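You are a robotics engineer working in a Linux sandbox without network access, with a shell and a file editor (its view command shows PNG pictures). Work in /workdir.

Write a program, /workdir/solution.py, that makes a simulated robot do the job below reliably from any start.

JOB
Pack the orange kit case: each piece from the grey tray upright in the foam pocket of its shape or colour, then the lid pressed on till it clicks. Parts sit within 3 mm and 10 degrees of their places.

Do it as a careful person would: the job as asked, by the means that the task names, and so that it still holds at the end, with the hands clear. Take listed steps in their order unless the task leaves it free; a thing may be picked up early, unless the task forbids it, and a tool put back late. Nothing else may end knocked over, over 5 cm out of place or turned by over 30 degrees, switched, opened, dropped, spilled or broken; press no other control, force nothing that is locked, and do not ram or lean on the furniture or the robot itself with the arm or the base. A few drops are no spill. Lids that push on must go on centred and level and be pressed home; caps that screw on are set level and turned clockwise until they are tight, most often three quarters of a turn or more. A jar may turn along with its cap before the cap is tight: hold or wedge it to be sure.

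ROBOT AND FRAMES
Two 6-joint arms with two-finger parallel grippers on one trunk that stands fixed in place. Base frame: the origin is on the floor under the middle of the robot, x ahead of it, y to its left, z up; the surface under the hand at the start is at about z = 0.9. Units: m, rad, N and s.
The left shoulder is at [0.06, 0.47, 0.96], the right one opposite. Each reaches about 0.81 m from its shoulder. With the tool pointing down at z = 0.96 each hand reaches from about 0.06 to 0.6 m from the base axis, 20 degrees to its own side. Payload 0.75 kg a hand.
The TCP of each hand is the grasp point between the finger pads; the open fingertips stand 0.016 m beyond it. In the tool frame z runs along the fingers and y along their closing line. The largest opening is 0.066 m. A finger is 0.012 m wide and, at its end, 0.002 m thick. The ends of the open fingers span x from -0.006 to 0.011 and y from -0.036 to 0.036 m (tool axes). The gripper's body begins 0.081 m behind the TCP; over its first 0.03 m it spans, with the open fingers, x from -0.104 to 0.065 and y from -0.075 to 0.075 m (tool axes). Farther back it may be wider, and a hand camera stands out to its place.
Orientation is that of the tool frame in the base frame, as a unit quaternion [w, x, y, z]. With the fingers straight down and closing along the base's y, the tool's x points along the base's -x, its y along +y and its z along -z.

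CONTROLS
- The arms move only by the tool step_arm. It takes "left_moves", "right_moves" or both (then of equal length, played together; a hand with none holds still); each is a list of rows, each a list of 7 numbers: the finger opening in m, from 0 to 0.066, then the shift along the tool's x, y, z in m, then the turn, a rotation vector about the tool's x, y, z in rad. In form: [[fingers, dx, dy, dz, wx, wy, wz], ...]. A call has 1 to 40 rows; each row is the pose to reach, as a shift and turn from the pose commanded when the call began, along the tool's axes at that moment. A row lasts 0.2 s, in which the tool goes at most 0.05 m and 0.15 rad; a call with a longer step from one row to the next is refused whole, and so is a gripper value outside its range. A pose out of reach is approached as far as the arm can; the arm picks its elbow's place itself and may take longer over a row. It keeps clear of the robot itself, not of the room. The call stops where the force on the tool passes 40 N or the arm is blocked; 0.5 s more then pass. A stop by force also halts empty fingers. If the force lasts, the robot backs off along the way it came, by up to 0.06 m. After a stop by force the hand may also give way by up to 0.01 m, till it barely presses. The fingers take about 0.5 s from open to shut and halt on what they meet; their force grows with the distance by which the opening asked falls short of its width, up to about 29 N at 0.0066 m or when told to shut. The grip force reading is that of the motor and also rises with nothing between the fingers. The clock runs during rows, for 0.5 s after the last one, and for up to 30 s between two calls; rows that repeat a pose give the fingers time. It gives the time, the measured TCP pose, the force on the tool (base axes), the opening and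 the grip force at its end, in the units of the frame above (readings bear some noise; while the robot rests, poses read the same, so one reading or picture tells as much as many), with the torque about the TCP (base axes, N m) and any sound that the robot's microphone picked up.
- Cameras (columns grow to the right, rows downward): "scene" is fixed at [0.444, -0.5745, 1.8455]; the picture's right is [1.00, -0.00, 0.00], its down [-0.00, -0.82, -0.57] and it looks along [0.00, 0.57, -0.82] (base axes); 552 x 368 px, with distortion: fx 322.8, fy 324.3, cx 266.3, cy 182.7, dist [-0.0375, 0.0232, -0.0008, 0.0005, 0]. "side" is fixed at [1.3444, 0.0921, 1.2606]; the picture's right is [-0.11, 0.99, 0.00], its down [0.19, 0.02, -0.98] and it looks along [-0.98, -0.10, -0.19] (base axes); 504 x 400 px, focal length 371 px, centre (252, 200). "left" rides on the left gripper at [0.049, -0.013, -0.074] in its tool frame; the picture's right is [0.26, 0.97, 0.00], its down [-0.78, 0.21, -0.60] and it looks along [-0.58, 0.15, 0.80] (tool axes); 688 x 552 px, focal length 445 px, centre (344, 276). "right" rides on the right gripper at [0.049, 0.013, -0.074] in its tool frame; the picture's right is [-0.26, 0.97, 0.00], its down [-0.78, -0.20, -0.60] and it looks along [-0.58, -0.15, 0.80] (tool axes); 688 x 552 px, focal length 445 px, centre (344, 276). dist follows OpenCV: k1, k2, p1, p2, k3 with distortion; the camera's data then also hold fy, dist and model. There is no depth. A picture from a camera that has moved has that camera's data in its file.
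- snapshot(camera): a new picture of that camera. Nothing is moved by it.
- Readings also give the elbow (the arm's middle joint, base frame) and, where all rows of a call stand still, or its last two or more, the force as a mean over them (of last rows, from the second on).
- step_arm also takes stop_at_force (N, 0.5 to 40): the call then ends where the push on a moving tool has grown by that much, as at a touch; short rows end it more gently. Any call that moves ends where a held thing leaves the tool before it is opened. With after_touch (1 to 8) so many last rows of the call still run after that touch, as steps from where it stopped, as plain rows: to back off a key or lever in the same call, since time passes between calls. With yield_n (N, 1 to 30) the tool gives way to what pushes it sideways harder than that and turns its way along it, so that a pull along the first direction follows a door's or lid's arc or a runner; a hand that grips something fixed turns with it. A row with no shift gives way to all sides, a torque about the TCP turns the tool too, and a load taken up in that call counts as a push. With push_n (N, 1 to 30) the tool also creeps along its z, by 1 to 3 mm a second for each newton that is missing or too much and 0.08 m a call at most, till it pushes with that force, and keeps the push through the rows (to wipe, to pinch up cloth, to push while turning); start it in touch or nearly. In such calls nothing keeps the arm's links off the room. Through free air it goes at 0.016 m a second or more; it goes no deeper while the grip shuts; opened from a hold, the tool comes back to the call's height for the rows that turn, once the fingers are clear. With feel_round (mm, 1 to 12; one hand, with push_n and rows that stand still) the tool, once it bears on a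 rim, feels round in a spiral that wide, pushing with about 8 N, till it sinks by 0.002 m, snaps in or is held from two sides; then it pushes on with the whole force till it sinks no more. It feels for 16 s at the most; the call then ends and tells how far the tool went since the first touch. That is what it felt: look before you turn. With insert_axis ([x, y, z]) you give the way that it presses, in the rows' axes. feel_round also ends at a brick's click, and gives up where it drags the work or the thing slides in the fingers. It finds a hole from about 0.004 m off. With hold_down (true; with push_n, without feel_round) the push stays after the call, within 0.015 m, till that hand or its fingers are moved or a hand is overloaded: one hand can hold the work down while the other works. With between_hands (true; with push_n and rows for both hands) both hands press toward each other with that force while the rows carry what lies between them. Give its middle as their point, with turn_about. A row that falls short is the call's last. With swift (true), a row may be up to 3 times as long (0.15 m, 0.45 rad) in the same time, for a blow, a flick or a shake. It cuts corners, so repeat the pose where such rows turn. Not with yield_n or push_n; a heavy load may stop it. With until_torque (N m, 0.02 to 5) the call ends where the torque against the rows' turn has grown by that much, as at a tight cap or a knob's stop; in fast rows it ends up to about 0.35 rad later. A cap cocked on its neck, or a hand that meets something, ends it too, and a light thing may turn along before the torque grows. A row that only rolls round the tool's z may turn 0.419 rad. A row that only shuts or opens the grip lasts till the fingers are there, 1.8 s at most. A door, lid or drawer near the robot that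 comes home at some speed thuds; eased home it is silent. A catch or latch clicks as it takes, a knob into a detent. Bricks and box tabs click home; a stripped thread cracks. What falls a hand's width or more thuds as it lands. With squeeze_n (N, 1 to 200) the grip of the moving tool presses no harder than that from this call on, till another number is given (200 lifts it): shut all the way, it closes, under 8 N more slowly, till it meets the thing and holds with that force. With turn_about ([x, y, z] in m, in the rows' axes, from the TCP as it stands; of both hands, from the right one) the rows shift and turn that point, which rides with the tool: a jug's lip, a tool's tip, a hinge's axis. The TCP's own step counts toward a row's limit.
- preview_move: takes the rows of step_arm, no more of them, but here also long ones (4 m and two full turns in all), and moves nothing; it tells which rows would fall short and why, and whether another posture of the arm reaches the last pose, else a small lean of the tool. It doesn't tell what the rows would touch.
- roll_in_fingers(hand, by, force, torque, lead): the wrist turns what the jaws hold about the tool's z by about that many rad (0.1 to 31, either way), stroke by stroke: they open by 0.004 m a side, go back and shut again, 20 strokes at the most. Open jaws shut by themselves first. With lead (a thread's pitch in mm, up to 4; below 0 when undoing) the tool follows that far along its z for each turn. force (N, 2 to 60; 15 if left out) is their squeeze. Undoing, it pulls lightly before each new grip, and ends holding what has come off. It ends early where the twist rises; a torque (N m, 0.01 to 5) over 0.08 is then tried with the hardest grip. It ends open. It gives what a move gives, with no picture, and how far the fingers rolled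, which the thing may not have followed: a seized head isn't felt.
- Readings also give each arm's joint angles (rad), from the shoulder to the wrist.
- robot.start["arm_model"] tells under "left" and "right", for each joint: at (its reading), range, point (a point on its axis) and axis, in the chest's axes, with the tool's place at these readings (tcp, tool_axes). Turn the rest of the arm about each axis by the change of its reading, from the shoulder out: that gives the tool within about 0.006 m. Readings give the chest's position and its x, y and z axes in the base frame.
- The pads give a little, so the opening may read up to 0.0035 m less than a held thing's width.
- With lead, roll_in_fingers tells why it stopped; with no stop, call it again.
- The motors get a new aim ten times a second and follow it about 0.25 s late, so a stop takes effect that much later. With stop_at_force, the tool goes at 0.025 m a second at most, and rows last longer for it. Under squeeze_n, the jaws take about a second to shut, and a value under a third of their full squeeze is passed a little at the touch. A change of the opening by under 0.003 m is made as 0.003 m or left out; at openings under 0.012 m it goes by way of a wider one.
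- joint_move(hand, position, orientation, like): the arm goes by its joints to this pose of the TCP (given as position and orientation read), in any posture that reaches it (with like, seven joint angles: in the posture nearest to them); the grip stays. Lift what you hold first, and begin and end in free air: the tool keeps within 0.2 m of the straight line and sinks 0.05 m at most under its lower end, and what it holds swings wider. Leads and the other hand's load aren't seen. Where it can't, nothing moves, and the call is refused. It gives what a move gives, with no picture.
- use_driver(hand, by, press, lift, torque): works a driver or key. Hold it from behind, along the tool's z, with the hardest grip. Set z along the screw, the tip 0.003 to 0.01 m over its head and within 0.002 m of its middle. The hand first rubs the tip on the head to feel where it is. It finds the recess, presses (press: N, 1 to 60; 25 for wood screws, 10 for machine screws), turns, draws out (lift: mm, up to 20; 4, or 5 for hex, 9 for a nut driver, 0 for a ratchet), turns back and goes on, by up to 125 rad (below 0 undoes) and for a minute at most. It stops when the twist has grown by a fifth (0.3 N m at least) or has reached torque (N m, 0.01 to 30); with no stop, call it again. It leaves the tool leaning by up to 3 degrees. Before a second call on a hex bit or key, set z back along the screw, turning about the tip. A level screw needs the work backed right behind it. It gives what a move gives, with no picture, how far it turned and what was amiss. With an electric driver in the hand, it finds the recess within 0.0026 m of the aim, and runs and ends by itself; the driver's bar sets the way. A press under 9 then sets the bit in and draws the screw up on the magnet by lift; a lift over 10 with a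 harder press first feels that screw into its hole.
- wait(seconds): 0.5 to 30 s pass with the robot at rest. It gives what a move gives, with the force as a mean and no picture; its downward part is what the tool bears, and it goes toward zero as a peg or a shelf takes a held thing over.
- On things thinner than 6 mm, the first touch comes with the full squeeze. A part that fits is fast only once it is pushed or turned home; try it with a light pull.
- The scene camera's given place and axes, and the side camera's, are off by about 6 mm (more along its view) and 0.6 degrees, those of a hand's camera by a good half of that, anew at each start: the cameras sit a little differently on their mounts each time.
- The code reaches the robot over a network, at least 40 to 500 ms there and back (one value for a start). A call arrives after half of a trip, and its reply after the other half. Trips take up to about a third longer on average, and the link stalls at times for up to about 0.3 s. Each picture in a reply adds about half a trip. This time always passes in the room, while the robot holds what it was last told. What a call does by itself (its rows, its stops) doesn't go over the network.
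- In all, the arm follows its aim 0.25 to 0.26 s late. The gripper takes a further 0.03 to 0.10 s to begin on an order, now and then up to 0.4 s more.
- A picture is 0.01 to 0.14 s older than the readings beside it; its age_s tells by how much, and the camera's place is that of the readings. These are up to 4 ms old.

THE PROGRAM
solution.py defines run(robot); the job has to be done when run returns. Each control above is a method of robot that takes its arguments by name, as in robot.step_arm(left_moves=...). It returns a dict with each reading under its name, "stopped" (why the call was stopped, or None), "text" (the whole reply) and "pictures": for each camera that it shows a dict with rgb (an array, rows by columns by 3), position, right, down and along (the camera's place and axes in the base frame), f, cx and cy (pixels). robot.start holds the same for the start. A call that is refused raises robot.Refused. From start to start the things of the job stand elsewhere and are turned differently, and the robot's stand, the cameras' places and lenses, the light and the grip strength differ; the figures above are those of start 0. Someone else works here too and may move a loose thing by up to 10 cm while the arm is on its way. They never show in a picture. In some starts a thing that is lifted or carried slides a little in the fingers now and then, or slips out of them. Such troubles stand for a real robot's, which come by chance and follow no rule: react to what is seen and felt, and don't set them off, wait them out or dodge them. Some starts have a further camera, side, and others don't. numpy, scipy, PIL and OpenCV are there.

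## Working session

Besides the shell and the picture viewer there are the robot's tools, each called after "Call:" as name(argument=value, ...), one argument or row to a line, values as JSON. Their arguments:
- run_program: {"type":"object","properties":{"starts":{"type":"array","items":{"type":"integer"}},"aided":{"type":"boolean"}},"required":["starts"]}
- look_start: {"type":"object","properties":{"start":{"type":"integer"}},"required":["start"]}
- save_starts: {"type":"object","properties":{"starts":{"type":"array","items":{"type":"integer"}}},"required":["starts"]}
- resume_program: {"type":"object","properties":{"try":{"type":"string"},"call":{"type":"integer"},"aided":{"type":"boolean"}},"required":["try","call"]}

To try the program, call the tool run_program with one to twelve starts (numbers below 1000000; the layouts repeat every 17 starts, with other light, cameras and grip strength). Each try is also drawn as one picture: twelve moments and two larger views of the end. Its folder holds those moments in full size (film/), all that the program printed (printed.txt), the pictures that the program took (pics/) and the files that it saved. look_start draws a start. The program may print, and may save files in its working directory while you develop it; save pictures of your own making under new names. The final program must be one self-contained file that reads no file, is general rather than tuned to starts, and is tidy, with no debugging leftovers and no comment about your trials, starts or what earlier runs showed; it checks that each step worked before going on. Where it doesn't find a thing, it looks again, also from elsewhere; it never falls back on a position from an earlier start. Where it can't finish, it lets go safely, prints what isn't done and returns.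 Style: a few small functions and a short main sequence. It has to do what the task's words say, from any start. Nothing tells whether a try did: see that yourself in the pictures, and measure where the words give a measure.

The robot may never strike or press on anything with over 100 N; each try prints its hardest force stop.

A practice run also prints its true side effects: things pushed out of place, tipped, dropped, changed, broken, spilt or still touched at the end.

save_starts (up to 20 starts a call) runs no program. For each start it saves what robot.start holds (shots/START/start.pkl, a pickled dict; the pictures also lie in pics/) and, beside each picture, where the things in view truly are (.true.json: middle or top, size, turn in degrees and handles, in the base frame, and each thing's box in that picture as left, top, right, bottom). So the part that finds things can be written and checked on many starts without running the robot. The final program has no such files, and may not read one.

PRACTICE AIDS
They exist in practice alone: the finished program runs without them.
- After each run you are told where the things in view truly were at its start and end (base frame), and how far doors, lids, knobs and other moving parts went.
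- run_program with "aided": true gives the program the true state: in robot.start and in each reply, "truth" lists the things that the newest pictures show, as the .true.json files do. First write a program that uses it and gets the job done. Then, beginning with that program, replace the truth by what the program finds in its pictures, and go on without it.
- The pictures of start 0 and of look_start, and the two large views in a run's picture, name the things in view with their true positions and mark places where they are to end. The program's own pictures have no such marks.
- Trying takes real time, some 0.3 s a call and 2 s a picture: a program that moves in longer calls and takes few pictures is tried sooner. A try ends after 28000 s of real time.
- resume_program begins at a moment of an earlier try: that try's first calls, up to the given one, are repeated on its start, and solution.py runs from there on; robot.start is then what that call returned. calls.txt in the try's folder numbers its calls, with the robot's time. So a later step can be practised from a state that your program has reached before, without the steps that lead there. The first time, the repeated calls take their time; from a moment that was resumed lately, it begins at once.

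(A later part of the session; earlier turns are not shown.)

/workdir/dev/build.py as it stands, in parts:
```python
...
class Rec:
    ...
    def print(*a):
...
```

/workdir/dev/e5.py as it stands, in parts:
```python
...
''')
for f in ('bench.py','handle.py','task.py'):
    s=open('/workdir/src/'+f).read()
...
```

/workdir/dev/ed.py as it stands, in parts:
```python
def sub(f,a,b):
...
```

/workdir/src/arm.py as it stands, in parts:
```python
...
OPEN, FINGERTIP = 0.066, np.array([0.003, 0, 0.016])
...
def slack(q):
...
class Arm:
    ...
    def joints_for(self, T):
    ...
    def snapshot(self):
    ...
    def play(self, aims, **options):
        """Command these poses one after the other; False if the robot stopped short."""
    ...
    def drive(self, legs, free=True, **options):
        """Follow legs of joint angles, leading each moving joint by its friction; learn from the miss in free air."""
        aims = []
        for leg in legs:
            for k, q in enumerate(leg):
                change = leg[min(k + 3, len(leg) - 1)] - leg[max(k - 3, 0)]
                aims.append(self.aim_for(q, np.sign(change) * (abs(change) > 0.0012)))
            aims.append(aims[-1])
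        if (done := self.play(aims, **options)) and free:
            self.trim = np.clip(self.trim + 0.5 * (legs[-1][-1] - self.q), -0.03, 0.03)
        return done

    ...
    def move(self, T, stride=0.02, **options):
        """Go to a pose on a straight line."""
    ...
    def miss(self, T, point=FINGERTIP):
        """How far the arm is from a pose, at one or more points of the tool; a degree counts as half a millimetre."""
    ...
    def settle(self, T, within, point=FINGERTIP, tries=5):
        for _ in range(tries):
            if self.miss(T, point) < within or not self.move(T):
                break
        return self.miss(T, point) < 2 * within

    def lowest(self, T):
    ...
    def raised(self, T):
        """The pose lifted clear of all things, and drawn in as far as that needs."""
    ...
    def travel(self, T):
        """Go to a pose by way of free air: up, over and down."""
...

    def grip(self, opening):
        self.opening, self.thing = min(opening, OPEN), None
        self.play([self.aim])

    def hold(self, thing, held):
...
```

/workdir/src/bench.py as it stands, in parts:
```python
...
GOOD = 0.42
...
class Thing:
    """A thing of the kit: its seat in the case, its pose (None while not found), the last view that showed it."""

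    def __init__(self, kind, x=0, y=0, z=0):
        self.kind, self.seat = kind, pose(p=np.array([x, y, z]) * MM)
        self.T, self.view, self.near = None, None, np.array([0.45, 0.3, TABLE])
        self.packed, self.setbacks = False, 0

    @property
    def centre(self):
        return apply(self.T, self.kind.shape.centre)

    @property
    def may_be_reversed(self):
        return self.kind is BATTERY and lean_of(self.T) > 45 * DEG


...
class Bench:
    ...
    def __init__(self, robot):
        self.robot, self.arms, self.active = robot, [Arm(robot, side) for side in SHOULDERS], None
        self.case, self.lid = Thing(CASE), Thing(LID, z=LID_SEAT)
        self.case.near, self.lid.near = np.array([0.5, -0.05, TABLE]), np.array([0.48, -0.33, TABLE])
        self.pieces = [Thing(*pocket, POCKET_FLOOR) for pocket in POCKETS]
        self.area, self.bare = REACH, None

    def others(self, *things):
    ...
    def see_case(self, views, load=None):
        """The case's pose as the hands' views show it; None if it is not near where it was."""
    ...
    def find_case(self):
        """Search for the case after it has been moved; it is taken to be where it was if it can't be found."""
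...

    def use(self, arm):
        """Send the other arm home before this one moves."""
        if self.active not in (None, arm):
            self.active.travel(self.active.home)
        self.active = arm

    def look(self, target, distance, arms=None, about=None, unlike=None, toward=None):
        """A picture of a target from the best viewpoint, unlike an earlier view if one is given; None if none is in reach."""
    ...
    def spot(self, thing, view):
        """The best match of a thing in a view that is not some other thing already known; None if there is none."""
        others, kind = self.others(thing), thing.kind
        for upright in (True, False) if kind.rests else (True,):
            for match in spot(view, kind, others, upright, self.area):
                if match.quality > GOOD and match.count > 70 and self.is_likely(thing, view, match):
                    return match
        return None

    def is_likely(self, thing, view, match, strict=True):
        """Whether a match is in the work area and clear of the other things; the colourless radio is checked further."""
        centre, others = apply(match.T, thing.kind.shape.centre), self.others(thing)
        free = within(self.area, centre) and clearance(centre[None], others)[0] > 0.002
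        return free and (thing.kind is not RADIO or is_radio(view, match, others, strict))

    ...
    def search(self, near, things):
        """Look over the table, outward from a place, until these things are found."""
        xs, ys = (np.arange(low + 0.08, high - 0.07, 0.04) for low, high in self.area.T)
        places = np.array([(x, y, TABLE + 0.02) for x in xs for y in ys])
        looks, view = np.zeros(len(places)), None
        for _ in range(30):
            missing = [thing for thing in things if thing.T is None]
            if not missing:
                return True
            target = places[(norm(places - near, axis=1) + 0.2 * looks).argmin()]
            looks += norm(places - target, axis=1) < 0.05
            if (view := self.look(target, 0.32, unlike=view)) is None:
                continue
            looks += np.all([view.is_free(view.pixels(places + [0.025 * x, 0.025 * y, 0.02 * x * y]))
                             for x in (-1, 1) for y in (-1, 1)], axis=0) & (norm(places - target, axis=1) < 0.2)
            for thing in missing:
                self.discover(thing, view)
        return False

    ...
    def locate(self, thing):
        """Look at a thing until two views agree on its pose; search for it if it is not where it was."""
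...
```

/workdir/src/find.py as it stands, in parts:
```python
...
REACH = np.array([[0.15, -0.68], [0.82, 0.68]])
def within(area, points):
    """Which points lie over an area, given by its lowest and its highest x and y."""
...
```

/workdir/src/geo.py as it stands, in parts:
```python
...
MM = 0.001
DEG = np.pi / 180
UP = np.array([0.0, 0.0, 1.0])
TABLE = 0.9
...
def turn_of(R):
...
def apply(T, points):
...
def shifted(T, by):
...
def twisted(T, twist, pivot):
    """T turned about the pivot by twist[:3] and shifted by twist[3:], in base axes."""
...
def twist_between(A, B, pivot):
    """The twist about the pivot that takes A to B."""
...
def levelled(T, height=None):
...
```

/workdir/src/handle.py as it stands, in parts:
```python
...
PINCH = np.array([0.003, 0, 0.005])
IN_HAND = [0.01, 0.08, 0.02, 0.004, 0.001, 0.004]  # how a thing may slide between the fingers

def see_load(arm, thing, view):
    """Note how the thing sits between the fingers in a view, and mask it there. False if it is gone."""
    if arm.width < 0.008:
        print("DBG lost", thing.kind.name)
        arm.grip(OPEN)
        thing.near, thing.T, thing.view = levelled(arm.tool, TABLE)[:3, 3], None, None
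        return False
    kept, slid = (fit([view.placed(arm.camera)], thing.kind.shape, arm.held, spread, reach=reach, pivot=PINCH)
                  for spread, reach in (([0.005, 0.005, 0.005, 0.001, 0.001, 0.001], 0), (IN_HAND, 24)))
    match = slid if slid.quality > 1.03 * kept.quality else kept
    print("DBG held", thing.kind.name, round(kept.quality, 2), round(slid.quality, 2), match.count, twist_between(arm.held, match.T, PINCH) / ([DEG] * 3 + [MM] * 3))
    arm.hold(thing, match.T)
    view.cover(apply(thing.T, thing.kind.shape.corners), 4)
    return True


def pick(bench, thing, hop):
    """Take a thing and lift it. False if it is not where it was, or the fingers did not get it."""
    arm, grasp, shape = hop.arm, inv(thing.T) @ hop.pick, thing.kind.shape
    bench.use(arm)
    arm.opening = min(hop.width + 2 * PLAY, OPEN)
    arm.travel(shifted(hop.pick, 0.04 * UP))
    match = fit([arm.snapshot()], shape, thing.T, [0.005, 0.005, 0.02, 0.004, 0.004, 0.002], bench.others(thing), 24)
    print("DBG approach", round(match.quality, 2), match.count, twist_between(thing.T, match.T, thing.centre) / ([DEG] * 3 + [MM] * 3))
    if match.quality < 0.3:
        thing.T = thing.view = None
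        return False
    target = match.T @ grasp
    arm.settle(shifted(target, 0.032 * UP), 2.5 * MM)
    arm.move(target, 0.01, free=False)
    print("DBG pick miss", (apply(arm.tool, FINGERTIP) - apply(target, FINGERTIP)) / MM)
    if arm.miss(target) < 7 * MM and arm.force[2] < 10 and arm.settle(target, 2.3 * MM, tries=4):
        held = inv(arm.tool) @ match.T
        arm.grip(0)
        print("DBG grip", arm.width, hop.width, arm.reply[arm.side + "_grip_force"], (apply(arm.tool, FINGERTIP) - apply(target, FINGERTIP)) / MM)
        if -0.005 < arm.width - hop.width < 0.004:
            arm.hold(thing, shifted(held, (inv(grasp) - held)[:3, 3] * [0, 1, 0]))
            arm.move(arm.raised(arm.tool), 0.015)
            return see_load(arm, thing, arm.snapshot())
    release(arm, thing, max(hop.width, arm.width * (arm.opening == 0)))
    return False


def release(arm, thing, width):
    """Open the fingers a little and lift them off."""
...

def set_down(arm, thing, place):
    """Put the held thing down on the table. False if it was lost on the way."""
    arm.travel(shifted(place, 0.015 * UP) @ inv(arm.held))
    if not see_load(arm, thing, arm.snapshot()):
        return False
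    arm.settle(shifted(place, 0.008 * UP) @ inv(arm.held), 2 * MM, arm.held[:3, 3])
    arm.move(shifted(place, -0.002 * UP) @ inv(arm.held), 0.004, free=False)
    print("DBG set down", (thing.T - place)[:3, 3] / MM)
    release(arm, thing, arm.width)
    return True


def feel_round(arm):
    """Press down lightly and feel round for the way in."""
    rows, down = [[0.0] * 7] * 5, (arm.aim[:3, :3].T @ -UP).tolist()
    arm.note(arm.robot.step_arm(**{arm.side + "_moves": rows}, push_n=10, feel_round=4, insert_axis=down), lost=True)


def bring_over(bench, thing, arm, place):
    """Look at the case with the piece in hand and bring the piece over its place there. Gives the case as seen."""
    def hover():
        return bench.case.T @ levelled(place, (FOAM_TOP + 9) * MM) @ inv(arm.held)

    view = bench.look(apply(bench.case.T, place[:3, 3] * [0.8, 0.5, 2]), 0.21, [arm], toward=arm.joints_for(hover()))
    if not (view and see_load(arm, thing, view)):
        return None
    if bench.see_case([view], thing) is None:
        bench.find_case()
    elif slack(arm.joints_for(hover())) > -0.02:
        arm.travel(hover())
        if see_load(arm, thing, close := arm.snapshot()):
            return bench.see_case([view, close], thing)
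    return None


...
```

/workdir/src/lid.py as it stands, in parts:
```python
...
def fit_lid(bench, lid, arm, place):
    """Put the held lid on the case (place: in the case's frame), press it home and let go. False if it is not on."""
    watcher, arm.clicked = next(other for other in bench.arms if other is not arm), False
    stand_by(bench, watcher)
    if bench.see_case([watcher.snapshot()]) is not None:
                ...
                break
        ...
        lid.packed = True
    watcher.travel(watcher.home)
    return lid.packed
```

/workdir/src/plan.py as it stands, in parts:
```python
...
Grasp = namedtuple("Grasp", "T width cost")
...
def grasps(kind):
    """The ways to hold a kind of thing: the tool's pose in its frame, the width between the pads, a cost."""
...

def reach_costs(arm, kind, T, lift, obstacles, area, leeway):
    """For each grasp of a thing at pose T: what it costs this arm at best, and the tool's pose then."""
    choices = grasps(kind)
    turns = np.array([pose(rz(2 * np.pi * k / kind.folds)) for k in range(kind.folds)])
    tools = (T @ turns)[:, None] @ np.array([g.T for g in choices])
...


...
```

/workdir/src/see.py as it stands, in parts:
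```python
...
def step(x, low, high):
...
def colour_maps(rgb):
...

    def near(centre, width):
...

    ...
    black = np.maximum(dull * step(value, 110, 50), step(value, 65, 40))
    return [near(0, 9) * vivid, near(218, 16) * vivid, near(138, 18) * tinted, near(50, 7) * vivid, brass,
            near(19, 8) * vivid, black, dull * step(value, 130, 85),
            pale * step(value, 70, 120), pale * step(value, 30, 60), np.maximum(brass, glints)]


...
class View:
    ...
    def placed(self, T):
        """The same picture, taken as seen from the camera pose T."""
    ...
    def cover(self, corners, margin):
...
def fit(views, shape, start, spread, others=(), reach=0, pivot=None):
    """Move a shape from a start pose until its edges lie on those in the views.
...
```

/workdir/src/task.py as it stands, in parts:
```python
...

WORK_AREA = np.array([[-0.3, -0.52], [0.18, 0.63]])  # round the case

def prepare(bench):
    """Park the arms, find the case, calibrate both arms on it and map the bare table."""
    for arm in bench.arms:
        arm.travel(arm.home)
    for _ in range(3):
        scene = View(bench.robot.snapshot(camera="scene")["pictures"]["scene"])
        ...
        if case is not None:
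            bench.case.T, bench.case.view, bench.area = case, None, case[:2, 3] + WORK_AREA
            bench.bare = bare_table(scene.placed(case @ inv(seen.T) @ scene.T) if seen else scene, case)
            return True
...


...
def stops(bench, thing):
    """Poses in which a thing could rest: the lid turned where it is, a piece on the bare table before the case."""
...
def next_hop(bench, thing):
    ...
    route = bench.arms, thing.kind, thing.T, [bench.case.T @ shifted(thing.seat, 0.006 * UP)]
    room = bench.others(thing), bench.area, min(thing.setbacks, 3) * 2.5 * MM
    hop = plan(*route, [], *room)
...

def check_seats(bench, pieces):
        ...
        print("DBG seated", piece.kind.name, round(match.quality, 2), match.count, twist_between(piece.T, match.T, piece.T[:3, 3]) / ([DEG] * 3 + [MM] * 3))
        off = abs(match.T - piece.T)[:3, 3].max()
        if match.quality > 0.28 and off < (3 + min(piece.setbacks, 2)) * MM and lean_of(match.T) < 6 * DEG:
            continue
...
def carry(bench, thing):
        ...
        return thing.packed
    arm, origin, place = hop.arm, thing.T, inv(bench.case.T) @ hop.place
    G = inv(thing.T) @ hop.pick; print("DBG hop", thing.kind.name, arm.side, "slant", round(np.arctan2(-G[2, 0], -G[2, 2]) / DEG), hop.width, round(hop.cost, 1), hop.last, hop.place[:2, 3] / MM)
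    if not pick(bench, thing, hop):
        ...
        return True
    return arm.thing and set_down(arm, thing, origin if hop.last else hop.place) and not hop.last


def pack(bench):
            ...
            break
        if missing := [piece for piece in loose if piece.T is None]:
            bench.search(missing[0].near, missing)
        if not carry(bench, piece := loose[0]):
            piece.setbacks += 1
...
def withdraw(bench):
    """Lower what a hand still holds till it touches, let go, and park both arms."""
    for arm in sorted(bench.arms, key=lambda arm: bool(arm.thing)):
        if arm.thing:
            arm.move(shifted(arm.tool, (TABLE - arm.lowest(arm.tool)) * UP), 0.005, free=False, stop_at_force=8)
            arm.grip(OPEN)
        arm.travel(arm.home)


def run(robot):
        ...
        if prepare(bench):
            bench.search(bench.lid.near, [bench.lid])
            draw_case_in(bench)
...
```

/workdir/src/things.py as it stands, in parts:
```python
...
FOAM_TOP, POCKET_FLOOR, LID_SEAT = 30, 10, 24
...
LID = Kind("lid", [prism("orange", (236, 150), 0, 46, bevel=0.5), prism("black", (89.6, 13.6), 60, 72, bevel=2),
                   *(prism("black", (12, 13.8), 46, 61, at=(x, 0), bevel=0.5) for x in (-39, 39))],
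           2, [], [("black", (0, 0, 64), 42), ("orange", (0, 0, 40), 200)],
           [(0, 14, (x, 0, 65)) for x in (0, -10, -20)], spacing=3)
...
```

View /workdir/v/a.png

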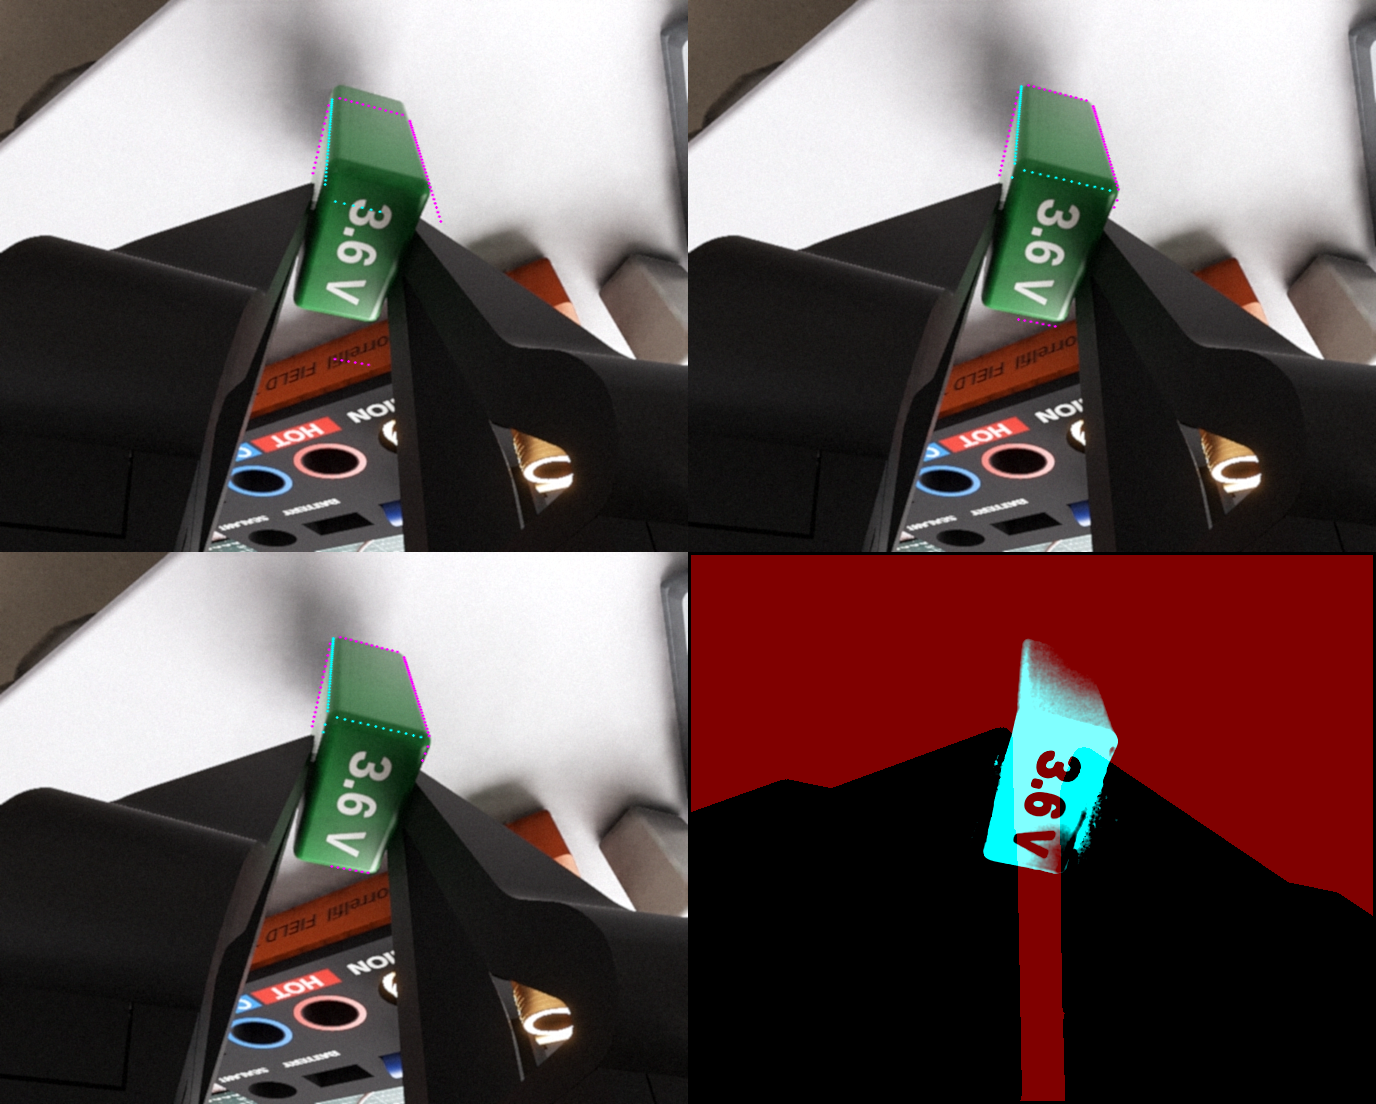

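```bash
cd /workdir/dev; cp -r ../src ../src_032; cat > e40.py <<'E'
from ed import sub
sub('see.py','''near(138, 18) * tinted, near(50, 7) * vivid, brass,
            near(19, 8) * vivid, black,''','''near(138, 18) * step(saturation, 0.1, 0.22),
            near(50, 7) * vivid, brass, near(19, 8) * vivid, black,''')
sub('arm.py','''        if (done := self.play(aims, **options)) and free:
''','''        if (done := self.play(aims, **options)) and free and self.miss(self.tool_at(legs[-1][-1])) < 12 * MM:
''')
sub('arm.py','''            if self.miss(T, point) < within or not self.move(T):
''','''            if self.miss(T, point) < within or not self.move(T) or self.miss(T) > 12 * MM:
''')
sub('plan.py','''def reach_costs(arm, kind, T, lift, obstacles, area, leeway):
    """For each grasp of a thing at pose T: what it costs this arm at best, and the tool's pose then."""
    choices = grasps(kind)
''','''def reach_costs(arm, kind, choices, T, lift, obstacles, area, leeway):
    """For each choice of grasp of a thing at pose T: what it costs this arm at best, and the tool's pose then."""
''')
sub('plan.py','reach_costs(arm, kind, T, lift, obstacles, area, leeway)\n','reach_costs(arm, kind, choices, T, lift, obstacles, area, leeway)\n')
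sub('bench.py','''    """A thing of the kit: its seat in the case, its pose (None while not found), the last view that showed it."""
''','''    """A thing of the kit.

    seat: its place in the case; T: its pose, None while not found; view: the last one that showed it;
    near, area: where to look for it first, and where at all; origin: where it was last picked up.
    """
''')
sub('bench.py','''        self.T, self.view, self.near = None, None, np.array([0.45, 0.3, TABLE])
''','''        self.T, self.view, self.origin = None, None, None
        self.near, self.area = np.array([0.45, 0.3, TABLE]), REACH
''')
sub('bench.py','self.area, self.bare = REACH, None','self.bare = None')
sub('bench.py','''        if self.active not in (None, arm):
            self.active.travel(self.active.home)
        self.active = arm
''','''        self.other(arm).park()
        self.active = arm
''')
sub('bench.py','''    def use(self, arm):''','''    def other(self, arm):
        return self.arms[arm is self.arms[0]]

    def use(self, arm):''')
sub('arm.py','''    def grip(self, opening):''','''    def park(self):
        for _ in range(3):
            if self.miss(self.raised(self.home)) > 0.03:
                self.travel(self.raised(self.home))

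    def grip(self, opening):''')
sub('bench.py','''            for match in spot(view, kind, others, upright, self.area):
                if match.quality > GOOD and match.count > 70 and self.is_likely(thing, view, match):
''','''            for match in spot(view, kind, others, upright, thing.area):
                if match.quality > GOOD and match.count > least and self.is_likely(thing, view, match):
''')
sub('bench.py','''        others, kind = self.others(thing), thing.kind
''','''        others, kind, least = self.others(thing), thing.kind, 70 if thing in self.pieces else 200
''')
sub('bench.py','within(self.area, centre)','within(thing.area, centre)')
sub('bench.py','in self.area.T)','in things[0].area.T)')
sub('bench.py','is in the work area and','is in the thing\'s area and')
sub('handle.py','''def see_load(arm, thing, view):
    """Note how the thing sits between the fingers in a view, and mask it there. False if it is gone."""
    if arm.width < 0.008:
''','''def load_pose(view, kind, held):
    """A held thing's pose in the tool's frame: where it was, unless the view shows that it has slid, or slid far."""
    def fit_from(T, spread=IN_HAND, reach=24):
        return fit([view], kind.shape, T, spread, reach=reach, pivot=PINCH)

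    def merit(match):
        return match.quality * match.count ** 0.5 * (abs(apply(match.T @ inv(held), PINCH)[1]) < 2 * MM)

    kept, slid = fit_from(held, [0.005] * 3 + [0.001] * 3, 0), fit_from(held)
    best = slid if slid.quality > 1.03 * kept.quality else kept
    print("DBG held", kind.name, round(kept.quality, 2), round(slid.quality, 2), best.count, twist_between(held, best.T, PINCH) / ([DEG] * 3 + [MM] * 3))
    if best.quality > 0.45 or kind is LID:
        return best.T
    tried = [fit_from(twisted(held, [0, pitch * DEG, 0, x * MM, 0, z * MM], PINCH))
             for pitch in range(-30, 31, 10) for x in range(-15, 16, 5) for z in range(0, 25, 6)]
    far = max((fit_from(match.T) for match in sorted(tried, key=merit)[-8:]), key=merit)
    print("DBG far" + " slid" * int(far.quality > 0.4 and merit(far) > 1.4 * merit(best)), round(far.quality, 2), far.count, round(merit(far) / (merit(best) + 1e-9), 2), twist_between(held, far.T, PINCH) / ([DEG] * 3 + [MM] * 3))
    return far.T if far.quality > 0.4 and merit(far) > 1.4 * merit(best) else best.T


def see_load(arm, view):
    """Note how the held thing sits between the fingers in a view, and mask it there. False if it is gone."""
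    thing = arm.thing
    if arm.width < 0.008:
''')
s=open('/workdir/src/handle.py').read()
a=s.index('    kept, slid = (fit([view.placed'); b=s.index('    view.cover(apply(thing.T')
s=s[:a]+'    arm.hold(thing, load_pose(view.placed(arm.camera), thing.kind, arm.held))\n'+s[b:]
s=s.replace('see_load(arm, thing, ','see_load(arm, ')
a=s.index('def set_down'); b=s.index('def feel_round')
s=s[:a]+'''def within_reach(bench, arm, places):
    """The first place, or if the load has slid so that it is out of reach, the easiest like turn of any; else None."""
    thing, grasp = arm.thing, Grasp(inv(arm.held), arm.width, 0)
    if slack(arm.joints_for(places[0] @ grasp.T)) > -0.02:
        return places[0]
    costs, tools = zip(*(reach_costs(arm, thing.kind, [grasp], T, 0.03, bench.others(thing), thing.area, 0.003)
                         for T in places))
    print("DBG out of reach", np.min(costs))
    return tools[np.argmin(costs)][0] @ arm.held if np.isfinite(costs).any() else None


def set_down(bench, arm, places):
    """Put the held thing down, at the first of these places if the arm gets there. False if it was lost on the way."""
    thing, place = arm.thing, places[0]
    for attempt in range(3):
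        bench.use(arm)
        if (reached := within_reach(bench, arm, places)) is not None:
            place = reached
        arm.travel(shifted(place, 0.025 * UP) @ inv(arm.held))
        if not see_load(arm, arm.snapshot()):
            return False
        if attempt == 2 or within_reach(bench, arm, [place]) is place:
            arm.settle(shifted(place, 0.008 * UP) @ inv(arm.held), 2 * MM, arm.held[:3, 3])
            arm.move(shifted(place, -0.002 * UP) @ inv(arm.held), 0.004, free=False)
            print("DBG set down", (thing.T - place)[:3, 3] / MM)
            if norm((thing.T - place)[:3, 3]) < 0.025:
                break
            places = places[1:] + places[:1]
    release(arm, thing, arm.width)
    return True


'''+s[b:]
a=s.index('def bring_over')
s=s[:a]+'''def bring_over(bench, arm, place):
    """Look at the case with the piece in hand and bring the piece over its place there. Gives the case as seen."""
    def hover():
        return bench.case.T @ levelled(place, (FOAM_TOP + 9) * MM) @ inv(arm.held)

    view = bench.look(apply(bench.case.T, place[:3, 3] * [0.8, 0.5, 2]), 0.21, [arm], toward=arm.joints_for(hover()))
    if not (view and see_load(arm, view)):
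        return None
    if bench.see_case([view], arm.thing) is None:
        bench.find_case()
    elif slack(arm.joints_for(hover())) > -0.02:
        arm.travel(hover())
        if see_load(arm, close := arm.snapshot()):
            return bench.see_case([view, close], arm.thing)
    return None


def insert(bench, thing, arm, place):
    """Lower the held piece into its pocket (place: in the case's frame) and let go. False if it did not go in."""
    def tool_at(height):
        return case @ levelled(place, height * MM) @ inv(arm.held)

    def depth():
        print("DBG foot", (inv(case) @ arm.tool @ arm.held)[:3, 3] / MM - [*place[:2, 3] / MM, FOAM_TOP], turn_of(arm.tool @ inv(tool_at(0))) / DEG, arm.force)
        return FOAM_TOP - (inv(case) @ thing.T)[2, 3] / MM

    for attempt in range(5):
        over = arm.thing and within_reach(bench, arm, [bench.case.T @ levelled(place, (FOAM_TOP + 9) * MM)])
        if over is None:
            break
        place = levelled(inv(bench.case.T) @ over, POCKET_FLOOR * MM)
        if (case := bring_over(bench, arm, place)) is None:
            continue
        if arm.settle(tool_at(FOAM_TOP + 5), 1.2 * MM, arm.held[:3, 3]) or depth() > -9:
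            depth()  # DBG
            arm.move(tool_at(FOAM_TOP - 9), 0.004, free=False)
        if attempt > 0 and depth() < -6:
            break
        if attempt > 0 and depth() < 1.5:
            feel_round(arm)
        if depth() > 1.5:
            arm.move(tool_at(POCKET_FLOOR + 3), 0.005, free=False)
        if depth() > 6:
            release(arm, thing, arm.width)
            thing.T, thing.packed = bench.case.T @ place, True
            return True
    return False
'''
s=s.replace('''        held = inv(arm.tool) @ match.T
''','''        held, thing.origin = inv(arm.tool) @ match.T, match.T
''')
open('/workdir/src/handle.py','w').write(s)
sub('lid.py','next(other for other in bench.arms if other is not arm), False','bench.other(arm), False')
sub('lid.py','watcher.travel(watcher.home)','watcher.park()')
sub('task.py','WORK_AREA = np.array([[-0.3, -0.52], [0.18, 0.63]])  # round the case','PIECE_AREA, LID_AREA = np.array([[[-0.3, -0.28], [0.18, 0.63]], [[-0.3, -0.52], [0.18, 0.2]]])  # round the case')
sub('task.py','''    for arm in bench.arms:
        arm.travel(arm.home)
''','''    for arm in bench.arms:
        arm.park()
''')
sub('task.py','''            bench.case.T, bench.case.view, bench.area = case, None, case[:2, 3] + WORK_AREA
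''','''            bench.case.T, bench.case.view, bench.lid.area = case, None, case[:2, 3] + LID_AREA
            for piece in bench.pieces:
                piece.area = case[:2, 3] + PIECE_AREA
''')
sub('task.py','room = bench.others(thing), bench.area,','room = bench.others(thing), thing.area,')
sub('task.py','''    arm, origin, place = hop.arm, thing.T, inv(bench.case.T) @ hop.place
''','''    arm, place, spares = hop.arm, inv(bench.case.T) @ hop.place, stops(bench, thing)
''')
sub('task.py','''    return arm.thing and set_down(arm, thing, origin if hop.last else hop.place) and not hop.last
''','''    return arm.thing and set_down(bench, arm, [hop.place][hop.last:] + [thing.origin] + spares) and not hop.last
''')
sub('task.py','''        if missing := [piece for piece in loose if piece.T is None]:
            bench.search(missing[0].near, missing)
''','''        missing = [piece for piece in loose if piece.T is None and piece.setbacks < 4]
        if missing and not bench.search(missing[0].near, missing):
            for piece in missing:
                piece.setbacks += 2 * (piece.T is None)
            continue
''')
sub('task.py','''    """Lower what a hand still holds till it touches, let go, and park both arms."""
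    for arm in sorted(bench.arms, key=lambda arm: bool(arm.thing)):
        if arm.thing:
            arm.move(shifted(arm.tool, (TABLE - arm.lowest(arm.tool)) * UP), 0.005, free=False, stop_at_force=8)
            arm.grip(OPEN)
        arm.travel(arm.home)
''','''    """Put back what a hand still holds, and park both arms."""
    for arm in bench.arms:
        if arm.thing:
            set_down(bench, arm, [arm.thing.origin])
        arm.park()
''')
sub('task.py','bench.search(bench.lid.near, [bench.lid])','bench.locate(bench.lid)')
sub('task.py','''        off = abs(match.T - piece.T)[:3, 3].max()
        if match.quality > 0.28 and off''','''        off = abs(match.T - piece.T)[:3, 3].max()
        if not views or match.quality > 0.28 and off''')
E
python e40.py; cat ed.py; grep -n "bench.area\|self.area" ../src/*.py
```

```text
def sub(f,a,b):
    f='/workdir/src/'+f; s=open(f).read(); assert s.count(a)==1,(f,a,s.count(a)); open(f,'w').write(s.replace(a,b))
../src/bench.py:18:        self.near, self.area = np.array([0.45, 0.3, TABLE]), REACH
```

```bash
cd /workdir/dev; python build.py 1800; python -c "import sys; sys.path.insert(0,'/workdir'); import solution"
```

```text
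(no output)
```

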